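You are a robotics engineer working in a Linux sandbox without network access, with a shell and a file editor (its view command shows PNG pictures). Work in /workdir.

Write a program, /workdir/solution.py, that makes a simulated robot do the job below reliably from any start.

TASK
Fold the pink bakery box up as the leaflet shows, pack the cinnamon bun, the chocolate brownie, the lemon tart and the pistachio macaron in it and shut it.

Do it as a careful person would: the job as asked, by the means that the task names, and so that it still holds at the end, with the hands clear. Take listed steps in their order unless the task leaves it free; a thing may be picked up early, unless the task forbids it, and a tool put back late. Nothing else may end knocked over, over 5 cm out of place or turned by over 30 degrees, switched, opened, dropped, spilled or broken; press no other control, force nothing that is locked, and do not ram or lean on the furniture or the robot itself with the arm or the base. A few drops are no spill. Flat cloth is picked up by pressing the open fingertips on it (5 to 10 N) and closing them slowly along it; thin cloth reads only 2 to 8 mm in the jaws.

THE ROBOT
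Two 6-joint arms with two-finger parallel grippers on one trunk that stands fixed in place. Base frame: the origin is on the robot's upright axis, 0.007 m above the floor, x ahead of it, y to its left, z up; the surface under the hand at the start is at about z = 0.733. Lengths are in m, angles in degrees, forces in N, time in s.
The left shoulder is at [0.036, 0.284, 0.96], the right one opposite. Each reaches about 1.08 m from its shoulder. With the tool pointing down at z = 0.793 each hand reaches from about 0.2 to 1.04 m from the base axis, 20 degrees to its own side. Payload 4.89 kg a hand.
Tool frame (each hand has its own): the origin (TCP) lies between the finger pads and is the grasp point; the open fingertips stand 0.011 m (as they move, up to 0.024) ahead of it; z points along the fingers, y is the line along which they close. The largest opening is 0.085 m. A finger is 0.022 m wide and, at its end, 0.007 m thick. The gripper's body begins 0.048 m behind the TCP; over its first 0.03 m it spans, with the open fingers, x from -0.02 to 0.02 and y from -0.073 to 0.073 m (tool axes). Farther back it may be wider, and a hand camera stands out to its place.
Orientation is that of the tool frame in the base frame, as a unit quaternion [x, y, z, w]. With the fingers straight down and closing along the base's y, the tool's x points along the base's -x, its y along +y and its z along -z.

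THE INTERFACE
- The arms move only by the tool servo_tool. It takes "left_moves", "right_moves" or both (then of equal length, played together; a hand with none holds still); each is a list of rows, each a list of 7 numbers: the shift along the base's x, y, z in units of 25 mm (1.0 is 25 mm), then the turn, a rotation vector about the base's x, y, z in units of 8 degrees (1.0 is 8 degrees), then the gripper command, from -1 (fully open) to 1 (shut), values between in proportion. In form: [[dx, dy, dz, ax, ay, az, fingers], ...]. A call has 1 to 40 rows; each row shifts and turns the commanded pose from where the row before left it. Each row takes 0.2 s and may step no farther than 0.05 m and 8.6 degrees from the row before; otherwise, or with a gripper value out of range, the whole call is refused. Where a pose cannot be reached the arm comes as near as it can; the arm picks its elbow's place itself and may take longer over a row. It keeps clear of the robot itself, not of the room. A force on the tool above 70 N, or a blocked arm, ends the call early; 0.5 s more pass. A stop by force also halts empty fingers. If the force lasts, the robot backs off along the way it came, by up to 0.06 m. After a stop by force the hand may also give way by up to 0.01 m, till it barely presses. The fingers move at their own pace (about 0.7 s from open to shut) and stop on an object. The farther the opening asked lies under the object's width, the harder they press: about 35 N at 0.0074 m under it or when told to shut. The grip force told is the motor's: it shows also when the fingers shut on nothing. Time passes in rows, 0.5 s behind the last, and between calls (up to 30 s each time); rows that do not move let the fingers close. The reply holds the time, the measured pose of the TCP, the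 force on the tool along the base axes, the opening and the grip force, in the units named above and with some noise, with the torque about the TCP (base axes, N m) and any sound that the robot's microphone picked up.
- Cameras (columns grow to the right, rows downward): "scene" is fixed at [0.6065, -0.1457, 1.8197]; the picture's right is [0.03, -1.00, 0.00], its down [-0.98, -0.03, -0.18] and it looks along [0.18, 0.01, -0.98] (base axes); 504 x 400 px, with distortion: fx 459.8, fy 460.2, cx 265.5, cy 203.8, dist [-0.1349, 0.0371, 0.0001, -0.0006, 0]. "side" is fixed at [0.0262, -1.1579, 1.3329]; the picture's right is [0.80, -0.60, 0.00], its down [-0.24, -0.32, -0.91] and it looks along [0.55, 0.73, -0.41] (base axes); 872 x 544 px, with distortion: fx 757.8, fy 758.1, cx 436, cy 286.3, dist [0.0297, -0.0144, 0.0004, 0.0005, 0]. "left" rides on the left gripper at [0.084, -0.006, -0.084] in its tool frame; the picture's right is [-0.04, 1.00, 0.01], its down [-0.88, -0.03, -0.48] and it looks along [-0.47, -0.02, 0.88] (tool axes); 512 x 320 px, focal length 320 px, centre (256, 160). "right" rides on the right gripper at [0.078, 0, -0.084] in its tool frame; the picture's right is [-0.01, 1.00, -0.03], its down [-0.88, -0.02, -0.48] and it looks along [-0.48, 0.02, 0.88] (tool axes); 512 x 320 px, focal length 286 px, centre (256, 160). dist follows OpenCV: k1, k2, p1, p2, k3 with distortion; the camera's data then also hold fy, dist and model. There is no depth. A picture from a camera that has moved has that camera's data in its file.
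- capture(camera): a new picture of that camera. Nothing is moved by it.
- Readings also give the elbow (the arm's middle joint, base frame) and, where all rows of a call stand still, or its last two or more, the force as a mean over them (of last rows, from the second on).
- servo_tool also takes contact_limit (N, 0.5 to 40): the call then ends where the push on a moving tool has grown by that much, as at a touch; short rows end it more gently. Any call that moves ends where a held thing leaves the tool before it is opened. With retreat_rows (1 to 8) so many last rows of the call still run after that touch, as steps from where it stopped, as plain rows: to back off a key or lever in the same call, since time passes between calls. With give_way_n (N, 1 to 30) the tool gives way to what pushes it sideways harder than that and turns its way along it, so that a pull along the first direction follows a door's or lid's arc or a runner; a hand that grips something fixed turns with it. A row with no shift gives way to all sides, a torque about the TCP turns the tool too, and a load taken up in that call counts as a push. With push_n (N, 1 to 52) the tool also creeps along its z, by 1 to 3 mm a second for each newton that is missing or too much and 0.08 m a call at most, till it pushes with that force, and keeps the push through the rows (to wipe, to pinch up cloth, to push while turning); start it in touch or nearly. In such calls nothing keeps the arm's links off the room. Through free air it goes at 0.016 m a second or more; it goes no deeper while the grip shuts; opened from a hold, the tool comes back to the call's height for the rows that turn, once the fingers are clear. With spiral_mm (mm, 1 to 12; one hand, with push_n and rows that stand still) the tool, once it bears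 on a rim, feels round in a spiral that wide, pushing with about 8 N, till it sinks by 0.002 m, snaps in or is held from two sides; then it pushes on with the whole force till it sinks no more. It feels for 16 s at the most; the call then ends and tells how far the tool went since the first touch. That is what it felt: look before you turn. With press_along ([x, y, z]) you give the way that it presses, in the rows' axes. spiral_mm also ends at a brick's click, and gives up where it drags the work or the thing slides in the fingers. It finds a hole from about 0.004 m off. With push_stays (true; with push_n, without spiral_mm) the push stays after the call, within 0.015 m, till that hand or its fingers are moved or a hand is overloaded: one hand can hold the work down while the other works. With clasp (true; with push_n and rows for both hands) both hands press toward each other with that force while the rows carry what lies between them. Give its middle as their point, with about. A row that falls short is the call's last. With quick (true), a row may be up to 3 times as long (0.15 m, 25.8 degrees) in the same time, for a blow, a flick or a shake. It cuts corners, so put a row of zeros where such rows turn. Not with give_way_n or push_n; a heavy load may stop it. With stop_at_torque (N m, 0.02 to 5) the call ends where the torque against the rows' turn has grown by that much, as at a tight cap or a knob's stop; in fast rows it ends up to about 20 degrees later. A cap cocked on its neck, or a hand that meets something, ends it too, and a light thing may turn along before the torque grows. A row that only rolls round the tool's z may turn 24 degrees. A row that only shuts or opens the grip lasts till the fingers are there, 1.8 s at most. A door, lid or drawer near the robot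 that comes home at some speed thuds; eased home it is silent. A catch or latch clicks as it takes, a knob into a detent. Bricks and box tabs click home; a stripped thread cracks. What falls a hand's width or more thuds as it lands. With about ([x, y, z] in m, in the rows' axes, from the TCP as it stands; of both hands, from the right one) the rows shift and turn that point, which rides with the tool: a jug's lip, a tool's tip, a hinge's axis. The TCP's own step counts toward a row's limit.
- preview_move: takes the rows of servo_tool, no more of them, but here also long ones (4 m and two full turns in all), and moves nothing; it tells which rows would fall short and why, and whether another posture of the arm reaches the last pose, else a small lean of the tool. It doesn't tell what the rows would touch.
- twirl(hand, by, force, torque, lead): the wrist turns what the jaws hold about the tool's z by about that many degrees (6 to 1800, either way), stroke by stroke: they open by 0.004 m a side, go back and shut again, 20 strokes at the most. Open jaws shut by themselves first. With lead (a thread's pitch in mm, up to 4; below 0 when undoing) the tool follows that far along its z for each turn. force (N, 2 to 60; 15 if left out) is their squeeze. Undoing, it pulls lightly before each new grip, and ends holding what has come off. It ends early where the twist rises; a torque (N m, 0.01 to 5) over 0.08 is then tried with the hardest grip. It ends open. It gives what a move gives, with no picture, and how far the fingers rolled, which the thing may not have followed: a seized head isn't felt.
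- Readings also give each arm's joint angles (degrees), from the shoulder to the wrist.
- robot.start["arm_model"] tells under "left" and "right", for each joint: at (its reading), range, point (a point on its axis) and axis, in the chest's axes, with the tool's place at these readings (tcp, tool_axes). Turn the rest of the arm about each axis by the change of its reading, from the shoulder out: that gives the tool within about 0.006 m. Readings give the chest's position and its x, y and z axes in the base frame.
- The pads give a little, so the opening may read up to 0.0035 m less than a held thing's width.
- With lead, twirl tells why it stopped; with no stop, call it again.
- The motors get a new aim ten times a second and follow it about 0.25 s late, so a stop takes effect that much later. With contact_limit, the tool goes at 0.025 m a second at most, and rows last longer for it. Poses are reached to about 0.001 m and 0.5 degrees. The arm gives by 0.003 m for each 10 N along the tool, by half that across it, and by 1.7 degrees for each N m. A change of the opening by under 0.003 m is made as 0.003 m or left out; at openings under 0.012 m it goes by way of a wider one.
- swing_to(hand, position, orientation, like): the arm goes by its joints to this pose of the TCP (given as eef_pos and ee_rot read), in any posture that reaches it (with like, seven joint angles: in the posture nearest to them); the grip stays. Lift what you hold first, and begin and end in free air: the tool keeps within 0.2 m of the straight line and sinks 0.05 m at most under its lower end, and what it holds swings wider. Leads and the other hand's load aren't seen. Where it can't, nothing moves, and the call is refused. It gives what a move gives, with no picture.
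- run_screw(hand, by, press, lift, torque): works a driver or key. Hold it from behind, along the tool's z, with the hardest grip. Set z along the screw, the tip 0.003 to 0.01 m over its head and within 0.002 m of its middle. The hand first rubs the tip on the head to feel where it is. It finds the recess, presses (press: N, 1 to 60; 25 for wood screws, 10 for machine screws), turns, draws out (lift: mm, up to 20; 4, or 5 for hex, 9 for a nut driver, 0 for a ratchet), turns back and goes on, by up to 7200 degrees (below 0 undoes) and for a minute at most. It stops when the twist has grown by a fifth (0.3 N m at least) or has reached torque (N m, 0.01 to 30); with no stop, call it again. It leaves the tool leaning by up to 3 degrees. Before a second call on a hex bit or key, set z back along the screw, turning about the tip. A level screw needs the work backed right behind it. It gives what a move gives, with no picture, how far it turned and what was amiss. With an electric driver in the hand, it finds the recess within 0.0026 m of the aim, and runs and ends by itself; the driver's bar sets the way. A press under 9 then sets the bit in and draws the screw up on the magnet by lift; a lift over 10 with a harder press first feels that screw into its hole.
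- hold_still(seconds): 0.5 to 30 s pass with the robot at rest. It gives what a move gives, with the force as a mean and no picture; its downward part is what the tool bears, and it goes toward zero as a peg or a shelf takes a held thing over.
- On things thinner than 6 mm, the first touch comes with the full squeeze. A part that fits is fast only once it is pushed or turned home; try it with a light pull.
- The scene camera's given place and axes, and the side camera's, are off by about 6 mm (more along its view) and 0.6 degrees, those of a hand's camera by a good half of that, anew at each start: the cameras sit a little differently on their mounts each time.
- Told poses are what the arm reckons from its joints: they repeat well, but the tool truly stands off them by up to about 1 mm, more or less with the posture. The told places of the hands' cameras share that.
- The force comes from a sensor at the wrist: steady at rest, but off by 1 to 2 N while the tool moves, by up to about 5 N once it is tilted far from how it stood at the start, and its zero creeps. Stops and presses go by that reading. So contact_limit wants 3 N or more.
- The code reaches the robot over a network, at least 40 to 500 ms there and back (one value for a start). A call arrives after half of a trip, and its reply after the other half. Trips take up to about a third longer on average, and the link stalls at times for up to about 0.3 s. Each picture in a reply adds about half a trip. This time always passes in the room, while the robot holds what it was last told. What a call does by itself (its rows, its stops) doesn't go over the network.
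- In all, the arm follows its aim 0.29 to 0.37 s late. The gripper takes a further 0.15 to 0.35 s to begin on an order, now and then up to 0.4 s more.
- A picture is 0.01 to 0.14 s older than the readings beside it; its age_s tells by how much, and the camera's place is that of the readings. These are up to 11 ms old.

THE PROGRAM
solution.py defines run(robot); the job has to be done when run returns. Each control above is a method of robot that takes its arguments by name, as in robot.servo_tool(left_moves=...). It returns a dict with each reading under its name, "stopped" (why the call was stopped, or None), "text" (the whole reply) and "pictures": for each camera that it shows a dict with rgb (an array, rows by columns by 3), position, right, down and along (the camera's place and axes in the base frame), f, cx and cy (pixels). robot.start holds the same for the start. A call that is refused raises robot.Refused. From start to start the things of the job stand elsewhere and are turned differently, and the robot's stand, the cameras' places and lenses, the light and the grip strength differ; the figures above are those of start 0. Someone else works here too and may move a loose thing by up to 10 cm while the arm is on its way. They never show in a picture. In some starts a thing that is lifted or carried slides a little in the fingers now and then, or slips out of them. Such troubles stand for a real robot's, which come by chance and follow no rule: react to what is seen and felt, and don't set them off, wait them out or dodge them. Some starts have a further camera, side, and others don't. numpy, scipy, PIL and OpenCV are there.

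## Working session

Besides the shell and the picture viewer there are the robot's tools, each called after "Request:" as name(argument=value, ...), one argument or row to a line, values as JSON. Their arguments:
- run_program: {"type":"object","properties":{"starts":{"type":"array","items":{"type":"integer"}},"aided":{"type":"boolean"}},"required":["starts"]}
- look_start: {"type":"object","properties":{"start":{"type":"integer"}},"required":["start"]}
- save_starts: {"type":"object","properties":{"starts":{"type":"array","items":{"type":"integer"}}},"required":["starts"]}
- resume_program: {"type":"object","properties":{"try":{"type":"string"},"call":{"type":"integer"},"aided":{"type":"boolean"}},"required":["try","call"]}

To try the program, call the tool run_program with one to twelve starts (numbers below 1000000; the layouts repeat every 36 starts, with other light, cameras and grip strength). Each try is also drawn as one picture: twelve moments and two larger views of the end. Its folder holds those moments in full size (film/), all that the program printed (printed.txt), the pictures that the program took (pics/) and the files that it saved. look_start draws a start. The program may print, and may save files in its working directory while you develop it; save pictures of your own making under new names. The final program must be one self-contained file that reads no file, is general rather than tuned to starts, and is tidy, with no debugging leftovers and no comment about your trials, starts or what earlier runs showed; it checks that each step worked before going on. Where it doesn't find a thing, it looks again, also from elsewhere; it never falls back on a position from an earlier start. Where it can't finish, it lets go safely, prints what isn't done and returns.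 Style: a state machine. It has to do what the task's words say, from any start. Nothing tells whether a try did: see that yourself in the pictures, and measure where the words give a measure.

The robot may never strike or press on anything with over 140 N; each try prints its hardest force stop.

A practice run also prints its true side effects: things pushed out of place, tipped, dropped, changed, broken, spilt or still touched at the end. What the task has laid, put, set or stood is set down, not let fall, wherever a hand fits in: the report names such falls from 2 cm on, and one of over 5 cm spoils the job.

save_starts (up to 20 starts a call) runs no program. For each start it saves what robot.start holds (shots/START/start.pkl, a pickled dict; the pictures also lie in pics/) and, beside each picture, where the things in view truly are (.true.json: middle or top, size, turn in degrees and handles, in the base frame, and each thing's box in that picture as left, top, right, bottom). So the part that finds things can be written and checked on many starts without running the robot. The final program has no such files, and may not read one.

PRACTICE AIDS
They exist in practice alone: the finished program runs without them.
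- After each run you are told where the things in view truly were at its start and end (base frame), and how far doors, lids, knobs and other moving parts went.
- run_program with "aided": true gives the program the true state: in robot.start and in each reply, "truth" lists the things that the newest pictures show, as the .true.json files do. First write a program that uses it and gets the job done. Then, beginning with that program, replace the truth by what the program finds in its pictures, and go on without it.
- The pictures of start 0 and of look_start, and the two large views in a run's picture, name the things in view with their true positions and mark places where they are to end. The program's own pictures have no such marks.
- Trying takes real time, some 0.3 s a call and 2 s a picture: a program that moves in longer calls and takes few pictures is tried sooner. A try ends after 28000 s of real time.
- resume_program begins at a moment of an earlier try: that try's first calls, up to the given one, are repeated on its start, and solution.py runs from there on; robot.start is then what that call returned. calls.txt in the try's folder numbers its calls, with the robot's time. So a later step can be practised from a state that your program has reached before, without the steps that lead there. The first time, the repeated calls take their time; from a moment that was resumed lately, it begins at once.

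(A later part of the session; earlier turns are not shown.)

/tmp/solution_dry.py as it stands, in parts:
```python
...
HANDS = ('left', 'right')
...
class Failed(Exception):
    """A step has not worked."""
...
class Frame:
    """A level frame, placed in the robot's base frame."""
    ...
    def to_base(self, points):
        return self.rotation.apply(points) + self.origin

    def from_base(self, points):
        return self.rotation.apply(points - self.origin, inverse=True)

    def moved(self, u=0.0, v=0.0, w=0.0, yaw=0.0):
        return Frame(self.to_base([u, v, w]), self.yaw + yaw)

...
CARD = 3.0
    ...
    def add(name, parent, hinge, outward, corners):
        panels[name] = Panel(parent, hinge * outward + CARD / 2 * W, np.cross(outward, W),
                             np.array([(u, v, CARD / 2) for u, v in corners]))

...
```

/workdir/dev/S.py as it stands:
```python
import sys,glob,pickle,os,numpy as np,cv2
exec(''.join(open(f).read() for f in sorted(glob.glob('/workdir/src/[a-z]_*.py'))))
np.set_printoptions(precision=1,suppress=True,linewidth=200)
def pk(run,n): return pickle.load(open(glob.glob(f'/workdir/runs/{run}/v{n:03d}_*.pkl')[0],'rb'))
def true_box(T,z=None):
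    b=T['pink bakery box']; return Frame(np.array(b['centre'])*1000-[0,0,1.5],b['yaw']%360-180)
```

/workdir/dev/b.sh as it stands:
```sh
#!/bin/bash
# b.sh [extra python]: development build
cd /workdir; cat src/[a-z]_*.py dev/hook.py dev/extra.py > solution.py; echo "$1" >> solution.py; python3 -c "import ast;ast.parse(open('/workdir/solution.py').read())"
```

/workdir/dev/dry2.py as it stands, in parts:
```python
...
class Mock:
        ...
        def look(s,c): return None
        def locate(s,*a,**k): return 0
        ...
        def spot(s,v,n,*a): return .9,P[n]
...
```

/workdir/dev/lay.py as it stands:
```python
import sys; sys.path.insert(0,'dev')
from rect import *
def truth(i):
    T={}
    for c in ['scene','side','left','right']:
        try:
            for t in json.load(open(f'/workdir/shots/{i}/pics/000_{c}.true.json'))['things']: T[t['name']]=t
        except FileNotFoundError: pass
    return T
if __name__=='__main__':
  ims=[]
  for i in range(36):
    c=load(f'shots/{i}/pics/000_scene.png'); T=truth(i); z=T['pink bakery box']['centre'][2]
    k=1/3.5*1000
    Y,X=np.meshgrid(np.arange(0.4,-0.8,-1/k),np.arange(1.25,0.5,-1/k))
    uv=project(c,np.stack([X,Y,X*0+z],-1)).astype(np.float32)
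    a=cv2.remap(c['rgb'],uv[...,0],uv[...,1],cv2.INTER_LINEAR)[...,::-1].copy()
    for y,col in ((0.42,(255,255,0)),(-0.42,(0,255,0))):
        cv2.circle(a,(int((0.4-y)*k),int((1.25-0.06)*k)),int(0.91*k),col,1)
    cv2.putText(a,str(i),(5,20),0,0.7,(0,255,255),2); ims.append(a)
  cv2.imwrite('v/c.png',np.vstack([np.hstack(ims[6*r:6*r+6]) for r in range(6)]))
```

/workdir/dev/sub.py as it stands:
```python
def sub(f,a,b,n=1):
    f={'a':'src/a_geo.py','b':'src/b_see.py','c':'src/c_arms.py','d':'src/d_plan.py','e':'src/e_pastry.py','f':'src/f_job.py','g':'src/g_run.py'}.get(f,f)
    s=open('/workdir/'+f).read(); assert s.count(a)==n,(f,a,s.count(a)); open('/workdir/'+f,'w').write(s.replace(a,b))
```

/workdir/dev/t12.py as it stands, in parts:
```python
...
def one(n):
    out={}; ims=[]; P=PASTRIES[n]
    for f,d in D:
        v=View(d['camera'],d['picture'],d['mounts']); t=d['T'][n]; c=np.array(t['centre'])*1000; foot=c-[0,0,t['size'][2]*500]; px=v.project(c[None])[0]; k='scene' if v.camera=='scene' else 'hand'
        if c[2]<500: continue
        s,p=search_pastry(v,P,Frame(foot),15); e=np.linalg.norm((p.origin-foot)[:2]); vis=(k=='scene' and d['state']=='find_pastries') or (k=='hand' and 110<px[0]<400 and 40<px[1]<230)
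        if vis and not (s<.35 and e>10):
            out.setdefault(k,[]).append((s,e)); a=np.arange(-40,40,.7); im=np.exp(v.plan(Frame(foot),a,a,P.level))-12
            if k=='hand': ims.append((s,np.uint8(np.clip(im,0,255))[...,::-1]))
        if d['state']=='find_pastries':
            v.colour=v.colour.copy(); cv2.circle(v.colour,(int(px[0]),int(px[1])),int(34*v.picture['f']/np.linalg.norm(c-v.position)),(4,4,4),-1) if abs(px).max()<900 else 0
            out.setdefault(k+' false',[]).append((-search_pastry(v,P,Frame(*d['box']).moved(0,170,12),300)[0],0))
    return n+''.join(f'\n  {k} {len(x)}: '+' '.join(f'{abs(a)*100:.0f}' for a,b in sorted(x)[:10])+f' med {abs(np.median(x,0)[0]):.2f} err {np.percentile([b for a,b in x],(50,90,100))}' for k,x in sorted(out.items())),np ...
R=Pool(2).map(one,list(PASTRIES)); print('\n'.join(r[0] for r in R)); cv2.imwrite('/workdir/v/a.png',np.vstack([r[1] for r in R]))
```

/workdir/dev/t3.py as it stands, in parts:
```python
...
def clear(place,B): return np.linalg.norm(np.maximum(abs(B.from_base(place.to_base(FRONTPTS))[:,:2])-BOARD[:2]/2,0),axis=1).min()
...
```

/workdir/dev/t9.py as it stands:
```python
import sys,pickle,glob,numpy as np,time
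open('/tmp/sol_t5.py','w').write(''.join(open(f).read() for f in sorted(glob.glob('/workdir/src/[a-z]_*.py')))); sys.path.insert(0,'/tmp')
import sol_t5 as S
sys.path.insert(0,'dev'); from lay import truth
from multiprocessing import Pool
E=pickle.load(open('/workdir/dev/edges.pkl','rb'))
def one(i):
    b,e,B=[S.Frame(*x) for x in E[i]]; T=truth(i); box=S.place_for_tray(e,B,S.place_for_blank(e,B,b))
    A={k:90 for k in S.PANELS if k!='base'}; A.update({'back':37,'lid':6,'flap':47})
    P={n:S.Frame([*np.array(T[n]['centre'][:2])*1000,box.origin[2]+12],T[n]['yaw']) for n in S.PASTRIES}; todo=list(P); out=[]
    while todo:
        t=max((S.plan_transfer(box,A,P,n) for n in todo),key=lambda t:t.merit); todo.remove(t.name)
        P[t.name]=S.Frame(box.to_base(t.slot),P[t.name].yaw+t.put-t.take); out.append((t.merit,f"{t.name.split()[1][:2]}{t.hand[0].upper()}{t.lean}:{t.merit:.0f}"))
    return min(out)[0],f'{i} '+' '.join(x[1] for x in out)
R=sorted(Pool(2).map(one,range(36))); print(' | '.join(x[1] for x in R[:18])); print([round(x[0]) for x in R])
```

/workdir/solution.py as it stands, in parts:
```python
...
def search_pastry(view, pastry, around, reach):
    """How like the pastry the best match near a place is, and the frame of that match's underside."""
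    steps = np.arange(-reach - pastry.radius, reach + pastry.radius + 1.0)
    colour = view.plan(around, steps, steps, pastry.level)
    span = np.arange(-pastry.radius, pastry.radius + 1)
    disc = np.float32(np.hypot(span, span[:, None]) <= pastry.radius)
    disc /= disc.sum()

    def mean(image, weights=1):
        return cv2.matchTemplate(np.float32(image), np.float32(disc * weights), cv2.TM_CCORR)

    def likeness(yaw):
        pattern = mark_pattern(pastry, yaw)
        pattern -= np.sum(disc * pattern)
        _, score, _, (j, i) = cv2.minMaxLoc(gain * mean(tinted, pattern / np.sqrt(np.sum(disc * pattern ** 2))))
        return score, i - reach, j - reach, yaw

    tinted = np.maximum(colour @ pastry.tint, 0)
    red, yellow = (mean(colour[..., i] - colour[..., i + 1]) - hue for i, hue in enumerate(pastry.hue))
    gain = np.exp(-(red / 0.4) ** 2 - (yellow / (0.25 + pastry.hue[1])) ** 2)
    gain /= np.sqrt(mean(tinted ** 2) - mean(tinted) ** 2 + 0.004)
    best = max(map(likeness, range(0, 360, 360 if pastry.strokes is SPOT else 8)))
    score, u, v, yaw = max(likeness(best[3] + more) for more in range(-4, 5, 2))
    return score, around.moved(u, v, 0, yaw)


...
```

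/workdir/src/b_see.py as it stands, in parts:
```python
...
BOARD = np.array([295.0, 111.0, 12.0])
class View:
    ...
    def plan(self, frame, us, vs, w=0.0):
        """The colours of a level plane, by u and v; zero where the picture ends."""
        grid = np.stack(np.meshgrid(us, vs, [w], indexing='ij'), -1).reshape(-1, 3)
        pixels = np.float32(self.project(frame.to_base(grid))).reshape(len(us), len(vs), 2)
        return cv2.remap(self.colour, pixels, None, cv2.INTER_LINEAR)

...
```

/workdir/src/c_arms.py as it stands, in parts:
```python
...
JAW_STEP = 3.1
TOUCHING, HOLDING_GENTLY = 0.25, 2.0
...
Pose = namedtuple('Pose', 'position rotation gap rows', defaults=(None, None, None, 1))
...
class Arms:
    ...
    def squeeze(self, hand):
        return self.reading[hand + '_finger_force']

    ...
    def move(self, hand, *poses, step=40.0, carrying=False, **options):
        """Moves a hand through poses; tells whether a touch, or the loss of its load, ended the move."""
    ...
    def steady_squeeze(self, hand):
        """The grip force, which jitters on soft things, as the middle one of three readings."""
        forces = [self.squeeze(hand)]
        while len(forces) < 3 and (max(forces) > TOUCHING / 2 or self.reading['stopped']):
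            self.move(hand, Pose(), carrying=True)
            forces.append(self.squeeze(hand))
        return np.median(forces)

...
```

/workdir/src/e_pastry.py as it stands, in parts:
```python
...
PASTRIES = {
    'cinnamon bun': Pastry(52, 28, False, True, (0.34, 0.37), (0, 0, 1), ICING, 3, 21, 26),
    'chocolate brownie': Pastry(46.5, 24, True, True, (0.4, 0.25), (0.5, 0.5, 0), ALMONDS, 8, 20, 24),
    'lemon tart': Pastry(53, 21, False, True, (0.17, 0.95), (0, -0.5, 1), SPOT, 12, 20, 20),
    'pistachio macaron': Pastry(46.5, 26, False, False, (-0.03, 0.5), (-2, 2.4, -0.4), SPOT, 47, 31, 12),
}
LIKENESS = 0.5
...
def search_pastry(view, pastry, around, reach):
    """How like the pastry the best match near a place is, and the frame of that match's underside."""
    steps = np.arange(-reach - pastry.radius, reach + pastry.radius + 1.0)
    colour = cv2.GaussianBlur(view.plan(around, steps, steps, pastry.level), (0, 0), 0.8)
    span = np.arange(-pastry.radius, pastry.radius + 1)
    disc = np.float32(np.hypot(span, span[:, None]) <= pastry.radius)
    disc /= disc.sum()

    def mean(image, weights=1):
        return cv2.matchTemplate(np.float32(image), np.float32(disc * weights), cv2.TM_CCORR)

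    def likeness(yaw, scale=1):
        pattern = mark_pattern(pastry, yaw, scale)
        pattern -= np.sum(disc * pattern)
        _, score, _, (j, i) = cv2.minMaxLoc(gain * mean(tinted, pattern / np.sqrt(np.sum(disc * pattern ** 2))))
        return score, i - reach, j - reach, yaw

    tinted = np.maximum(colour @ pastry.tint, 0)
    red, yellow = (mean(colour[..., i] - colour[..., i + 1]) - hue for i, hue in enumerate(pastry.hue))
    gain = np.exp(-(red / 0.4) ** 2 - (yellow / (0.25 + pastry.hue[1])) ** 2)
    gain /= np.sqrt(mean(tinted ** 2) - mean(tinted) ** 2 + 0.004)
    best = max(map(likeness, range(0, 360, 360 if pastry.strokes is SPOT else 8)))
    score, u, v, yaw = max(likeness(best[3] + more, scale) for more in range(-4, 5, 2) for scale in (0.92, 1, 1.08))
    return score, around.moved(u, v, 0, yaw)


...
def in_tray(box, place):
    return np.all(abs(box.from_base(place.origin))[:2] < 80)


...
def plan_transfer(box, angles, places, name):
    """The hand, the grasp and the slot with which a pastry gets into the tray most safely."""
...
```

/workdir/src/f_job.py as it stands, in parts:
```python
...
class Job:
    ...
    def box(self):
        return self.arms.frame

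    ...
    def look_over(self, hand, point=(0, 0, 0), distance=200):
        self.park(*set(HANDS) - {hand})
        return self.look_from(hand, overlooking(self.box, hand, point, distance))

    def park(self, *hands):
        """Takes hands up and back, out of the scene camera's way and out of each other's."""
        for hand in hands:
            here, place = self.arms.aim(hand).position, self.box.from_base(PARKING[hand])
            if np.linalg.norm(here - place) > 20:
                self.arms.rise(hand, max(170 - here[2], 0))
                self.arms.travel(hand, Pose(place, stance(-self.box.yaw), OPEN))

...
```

```bash
cd /workdir/dev && export OMP_NUM_THREADS=1; python3 - <<'EOF'
from sub import sub
sub('e',"colour = cv2.GaussianBlur(view.plan(around, steps, steps, pastry.level), (0, 0), 0.8)","colour = view.plan(around, steps, steps, pastry.level)")
sub('e',"(0.17, 0.95)","(0.18, 1.1)")
sub('e',"(0.25 + pastry.hue[1])","(0.15 + 1.3 * pastry.hue[1])")
s=open('t12.py').read()
s=s.replace("out.setdefault(k+' false',[]).append((-search_pastry(v,P,Frame(*d['box']).moved(0,170,12),300)[0],0))","s,p=search_pastry(v,P,Frame(*d['box']).moved(0,170,12),300); out.setdefault(k+' false',[]).append((-s,0)); a=np.arange(-40,40,.7); fi.append((-s,np.uint8(np.clip(np.exp(v.plan(p,a,a,P.level))-12,0,255))[...,::-1]))")
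s=s.replace("ims=[];","ims=[]; fi=[];").replace("sorted(ims,","sorted(fi if len(sys.argv)>2 else ims,")
open('t12.py','w').write(s)
EOF
python3 t12.py '04[35]_*' f 2>&1 | tail -30
```

```text
cinnamon bun
  hand 135: 34 35 37 38 40 41 41 43 58 58 med 0.79 err [1.4 3.6 6.1]
  hand false 81: 52 51 51 49 49 48 48 48 47 47 med 0.42 err [0. 0. 0.]
  scene 36: 53 53 53 54 55 57 57 59 62 62 med 0.72 err [3.1 7.1 7.2]
  scene false 36: 55 53 52 52 51 49 49 48 47 47 med 0.45 err [0. 0. 0.]
chocolate brownie
  hand 120: 53 61 62 62 63 64 65 66 66 67 med 0.82 err [1.4 2.8 5.1]
  hand false 91: 44 42 42 41 41 41 41 41 41 40 med 0.36 err [0. 0. 0.]
  scene 38: 57 57 57 70 70 71 71 72 72 72 med 0.73 err [3.4 4.6 5.8]
  scene false 38: 55 54 52 46 46 46 45 45 45 45 med 0.41 err [0. 0. 0.]
lemon tart
  hand 133: 53 54 54 66 66 66 66 67 67 68 med 0.80 err [1.4 2.8 5.1]
  hand false 91: 47 45 42 41 40 38 38 38 38 37 med 0.27 err [0. 0. 0.]
  scene 38: 52 53 53 53 59 59 64 72 72 72 med 0.76 err [3.8 5.9 7.1]
  scene false 38: 38 38 38 37 35 35 35 35 34 34 med 0.34 err [0. 0. 0.]
pistachio macaron
  hand 127: 50 58 60 67 68 68 68 69 69 71 med 0.81 err [1.4 4.7 9.4]
  hand false 91: 42 40 40 40 40 40 39 39 38 38 med 0.09 err [0. 0. 0.]
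  scene 38: 61 75 76 76 76 76 77 77 78 78 med 0.89 err [3.4 4.5 5. ]
  scene false 38: 42 42 41 41 41 41 41 41 27 27 med 0.11 err [0. 0. 0.]
```

View /workdir/v/a.png

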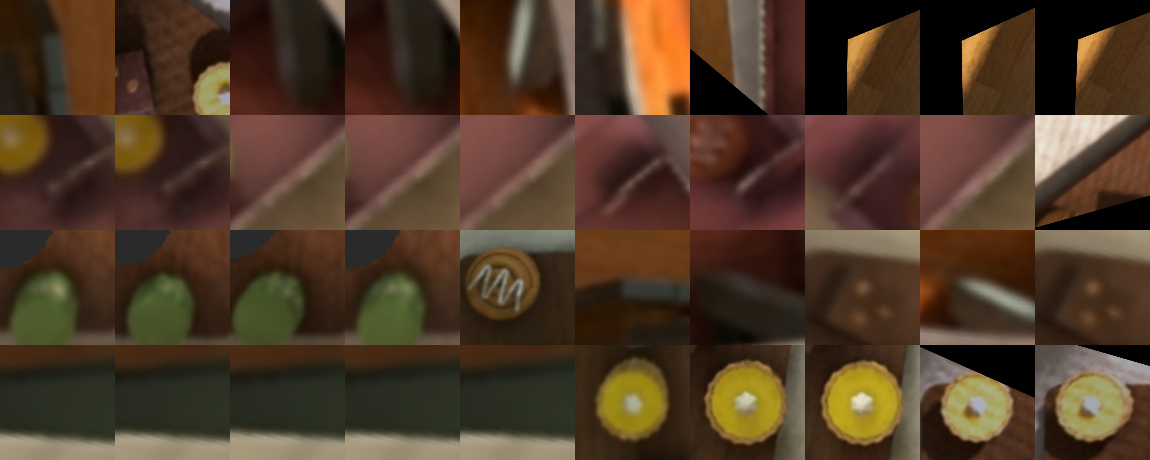

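```bash
cd /workdir/dev && export OMP_NUM_THREADS=1; python3 - <<'EOF'
from sub import sub
sub('e',"LIKENESS = 0.5","LIKELY, SURE = 0.4, 0.58")
sub('e','''    on_board = np.all(abs(board.from_base(place.origin))[:2] < BOARD[:2] / 2 + 5)
    return Frame([*place.origin[:2], box.origin[2] + (CARD if in_tray(box, place) else BOARD[2] * on_board)])
''','''    off_board = np.max((abs(board.from_base(place.origin)) - BOARD / 2)[:2])
    height = CARD if in_tray(box, place) else BOARD[2] * np.interp(off_board, (0, 18, 28), (1, 0.7, 0))
    return Frame([*place.origin[:2], box.origin[2] + height])
''')
sub('e',"def plan_transfer(box, angles, places, name):","def plan_transfer(box, angles, board, places, name):")
sub('e','''    obstacles = np.vstack([others, walls[walls[:, 2] > 15]])
''','''    slab = box.from_base(board.to_base(np.mgrid[-0.5:0.5:25j, -0.5:0.5:10j, 0:1].reshape(3, -1).T * BOARD))
    obstacles = np.vstack([others, walls[walls[:, 2] > 15], slab[slab[:, 2] > foot[2] + 4]])
''')
sub('f',"plan_transfer(self.box, self.angles, self.places, name)","plan_transfer(self.box, self.angles, self.board, self.places, name)")
sub('f','''            if min(scores.values()) > LIKENESS:
                return
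            views.clear()
        raise Failed(f'the {min(scores, key=scores.get)} is nowhere to be seen')
''','''            if min(scores.values()) > SURE:
                break
            views.clear()
        if min(scores.values()) < LIKELY:
            raise Failed(f'the {min(scores, key=scores.get)} is nowhere to be seen')
        self.packed = {name for name in self.packed if in_tray(self.box, self.places[name])}
''')
sub('f',"waiting = [name for name in PASTRIES if not in_tray(self.box, self.places[name])]","waiting = [name for name in PASTRIES if name not in self.packed]")
sub('f','''        self.park(*set(HANDS) - {hand})
        hover =''','''        if in_tray(self.box, expected):  # It has slipped in: it is set straight once, if the fingers fit round it.
            self.packed.add(name)
            if self.transfer.merit < 6:
                return 'choose a pastry'
        self.park(*set(HANDS) - {hand})
        hover =''')
sub('f','''        if score < LIKENESS:
            raise Failed(f'the {name} is not where''','''        if score < LIKELY:
            raise Failed(f'the {name} is not where''')
sub('f','''        view = self.look_over(hand)
        self.locate([view])
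''','''        self.places[name] = self.box.moved(*slot)
        self.packed.add(name)
        view = self.look_over(hand)
        self.locate([view])
''')
sub('f','''        score, place = max((self.spot(view, name, self.box, 70) for view in views), key=lambda match: match[0])
        if score < LIKENESS:''','''        score, place = max((self.spot(view, name, self.places[name], 15) for view in views), key=lambda seen: seen[0])
        if score < LIKELY:''')
sub('f','''        views = [self.look_over('right'), self.look_over('left'), self.look('scene')]
        self.locate(views)
''','''        views = [self.look_over('right'), self.look_over('left')]
        self.locate(views + [self.look('scene')])
''')
sub('f',"self.mounts, self.angles, self.places = {}, {}, {}","self.mounts, self.angles, self.places, self.packed = {}, {}, {}, set()")
sub('f',"'lid', 92, 6)","'lid', 95, 7)")
sub('c','''            if self.steady_squeeze(hand) < TOUCHING:
                self.move(hand, Pose(gap=self.aims[hand].gap - JAW_STEP), carrying=True)
                if self.steady_squeeze(hand) < TOUCHING:
''','''            if (stopped or self.squeeze(hand) < HOLDING_GENTLY / 2) and self.steady_squeeze(hand) < TOUCHING:
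                self.move(hand, Pose(gap=self.aims[hand].gap - JAW_STEP), carrying=True)
                if self.steady_squeeze(hand) < TOUCHING:
''')
EOF
grep -n 'plan_transfer\|LIKENESS' dry2.py t9.py | cut -c1-200; cat dry2.py | cut -c1-260
```

```text
t9.py:12:        t=max((S.plan_transfer(box,A,P,n) for n in todo),key=lambda t:t.merit); todo.remove(t.name)
"""dry run on a kinematic mock"""
import sys, pickle, os, glob, traceback, types
sys.path.insert(0, '/workdir/dev')
import kin
from kin import np, Rot, spheres, gap
from lay import truth
from multiprocessing import Pool
np.set_printoptions(precision=0, suppress=True, linewidth=200)
open('/tmp/solution_dry.py','w').write(''.join(open(f).read() for f in sorted(glob.glob('/workdir/src/[a-z]_*.py')))); sys.path.insert(0,'/tmp')
import solution_dry as S
E=pickle.load(open('/workdir/dev/edges.pkl','rb'))
CAKES=('cinnamon bun', 'chocolate brownie', 'lemon tart', 'pistachio macaron')
class Mock:
    class Refused(Exception): pass
    def __init__(s, i, verbose):
        s.start = pickle.load(open(f'/workdir/shots/{i}/start.pkl', 'rb')); s.T = truth(i); s.i = i
        s.st = {h: [np.array(s.start[h + '_eef_pos']) * 1000, Rot.from_quat(s.start[h + '_ee_rot']), 85.] for h in ('left', 'right')}
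        s.cakes = np.array([[*(np.array(t['centre']) * 1000 + [dx, dy, 0]), 14] for n, t in s.T.items() if n in CAKES for dx in (-9, 9) for dy in (-9, 9)])
        s.t = 0; s.n = 0; s.verbose = verbose; s.worst = {}; s.state=''; s.notes=[]
        s.S = {h: spheres(h, *s.st[h]) for h in s.st}
    def reply(s, stopped=None):
        r = dict(s.start); r.update(clock=round(s.t, 1), text='click', stopped=stopped)
        for h, (p, R, g) in s.st.items(): r.update({h + '_eef_pos': p / 1000, h + '_ee_rot': R.as_quat(), h + '_finger_gap': g / 1000, h+'_wrist_force':[0,0,s.push], h+'_finger_force':20*(g<30)+3*(g<46)})
        return r
    def servo_tool(s, **kw):
        H = [h for h in s.st if h + '_moves' in kw]; m = {}; s.n += 1; box=s.job.box; s.push=kw.get('push_n',0)
        def low(k, v, x=''):
            if k not in m or v < m[k][0]: m[k] = (round(float(v)), x)
        N = len(kw[H[0] + '_moves']); assert N <= 40
        touch='contact_limit' in kw and 'pastry' not in s.state
        if touch: N=N//2
        for i in range(N):
            for h in H:
                row = np.array(kw[h + '_moves'][i]); st = s.st[h]; q0 = s.S[h][0]['q']
                assert np.linalg.norm(row[:3]) <= 2 and np.linalg.norm(row[3:6]) * 8 <= 8.6
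                st[0] = st[0] + row[:3] * 25; st[1] = Rot.from_rotvec(row[3:6] * 8, degrees=True) * st[1]; st[2] = (1 - row[6]) * 42.5
                k, G, A = s.S[h] = spheres(h, *st); L = h[0].upper()
                low('reach' + L, k['slack']); low('j6' + L, 175 - abs(k['q'][5]) if abs(k['q'][5] - q0[5]) < 90 else -99); low('j5' + L, min(k['q'][4], 180 - k['q'][4]))
                B = np.vstack([G[G[:, 3] > 7], A]); low('table' + L, (B[:, 2] - B[:, 3]).min() - E[s.i][0][0][2])
                if s.state[:4] not in ('pack','shut','pick','choo','chec'): low('cake' + L, gap(np.vstack([G, A]), s.cakes)[0])
                if 'pastry' in s.state or 'contents' in s.state:
                    w=S.transform(S.folded(s.job.angles)[S.RIMS.panel],S.RIMS.point)[::3]; w=box.to_base(w[w[:,2]>15]); low('box'+L,gap(np.vstack([G,A]),np.c_[w,0*w[:,0]])[0])
            d, x = gap(np.vstack(s.S['left'][1:]), np.vstack(s.S['right'][1:])); low('arms', d, box.from_base(x))
        s.t += N * .2 + 1
        who = s.state+':'+'/'.join(f'{f.lineno}' for f in traceback.extract_stack() if 'solution' in f.filename and f.name not in ('run','move','travel','rise','look_from'))
        lim = dict(reach=8, j6=6, j5=25, table=15, cake=8, arms=15, box=1)
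        if s.verbose: print(s.n, who, ' '.join(f'{k}{v[0]}{v[1]}' for k, v in m.items()))
        for k, v in m.items():
            key = (k, s.state)
            if v[0] < lim[k.rstrip('LR')] and (key not in s.worst or v[0] < s.worst[key][0]): s.worst[key] = (*v, who)
        return s.reply('touch' if touch else None)
    def hold_still(s, seconds): s.t += seconds + .5; s.n += 1; return s.reply()
def one(i):
    r = Mock(i, '-v' in sys.argv); b,e,B=[S.Frame(*x) for x in E[i]]
    S.search_table_edge=lambda *a: e; S.search_board=lambda *a: B
    P={n:S.Frame([*np.array(r.T[n]['centre'][:2])*1000,b.origin[2]+12],r.T[n]['yaw']) for n in S.PASTRIES}
    class J(S.Job):
        def look(s,c): return None
        def locate(s,*a,**k): return 0
        def find_box(s,**k): s.park(*S.HANDS); s.arms.frame=b
        def check(s,v,h,a,*t): s.angles[h]=a
        def spot(s,v,n,*a): return .9,P[n]
        def set_down(s,p):
            super().set_down(p); t=s.transfer; P[t.name]=S.Frame(s.box.to_base(t.slot),P[t.name].yaw+t.put-t.take)
    r.job=J(r); state='find the blank'
    while state:
        r.state=state; a,x,_=S.STATES[state]; state=a(r.job,*x) or S.FOLLOWING[state]
        if 'place' in r.state: r.notes.append(f'{e.from_base(r.job.box.origin)[:2]}{r.job.box.yaw-e.yaw:.0f}')
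    return i,r.n,r.t,r.notes,r.worst
if __name__ == '__main__':
    R=Pool(os.cpu_count()).map(one,[int(a) for a in sys.argv[1:] if a[0]!='-'] or range(36)); agg={}
    print('calls',R[0][1],'time',round(R[0][2]))
    if '-n' in sys.argv: print('; '.join(f'{i}: '+' '.join(n) for i,_,_,n,_ in R))
    for i,_,_,_,w in R:
        for k,v in w.items(): agg.setdefault(k,[]).append((v[0],i,v[1],v[2]))
    for k,L in agg.items():
        L.sort(key=lambda x:x[:2]); print(k[0],L[0][3],L[0][2],f'n={len(L)}',' '.join(f'{i}:{v}' for v,i,_,_ in L[:8]))
```

```bash
cd /workdir/dev && export OMP_NUM_THREADS=1; python3 dry2.py 0 9 22 34 2>&1 | tail -14 | cut -c1-150; ./b.sh "MAXFAILS=5"
```

```text
calls 496 time 1209
j6L choose a pastry:1219  n=1 9:4
j6L pick the pastry up:1238  n=1 9:3
reachL pick the pastry up:1239  n=1 9:5
reachL pack the pastry:1265/1252/537  n=1 9:4
j6L pack the pastry:1265/1252/537  n=1 9:3
boxL pack the pastry:1265/1260  n=1 9:-1
reachR choose a pastry:1219  n=1 22:-3
reachR pick the pastry up:1238  n=1 22:6
```

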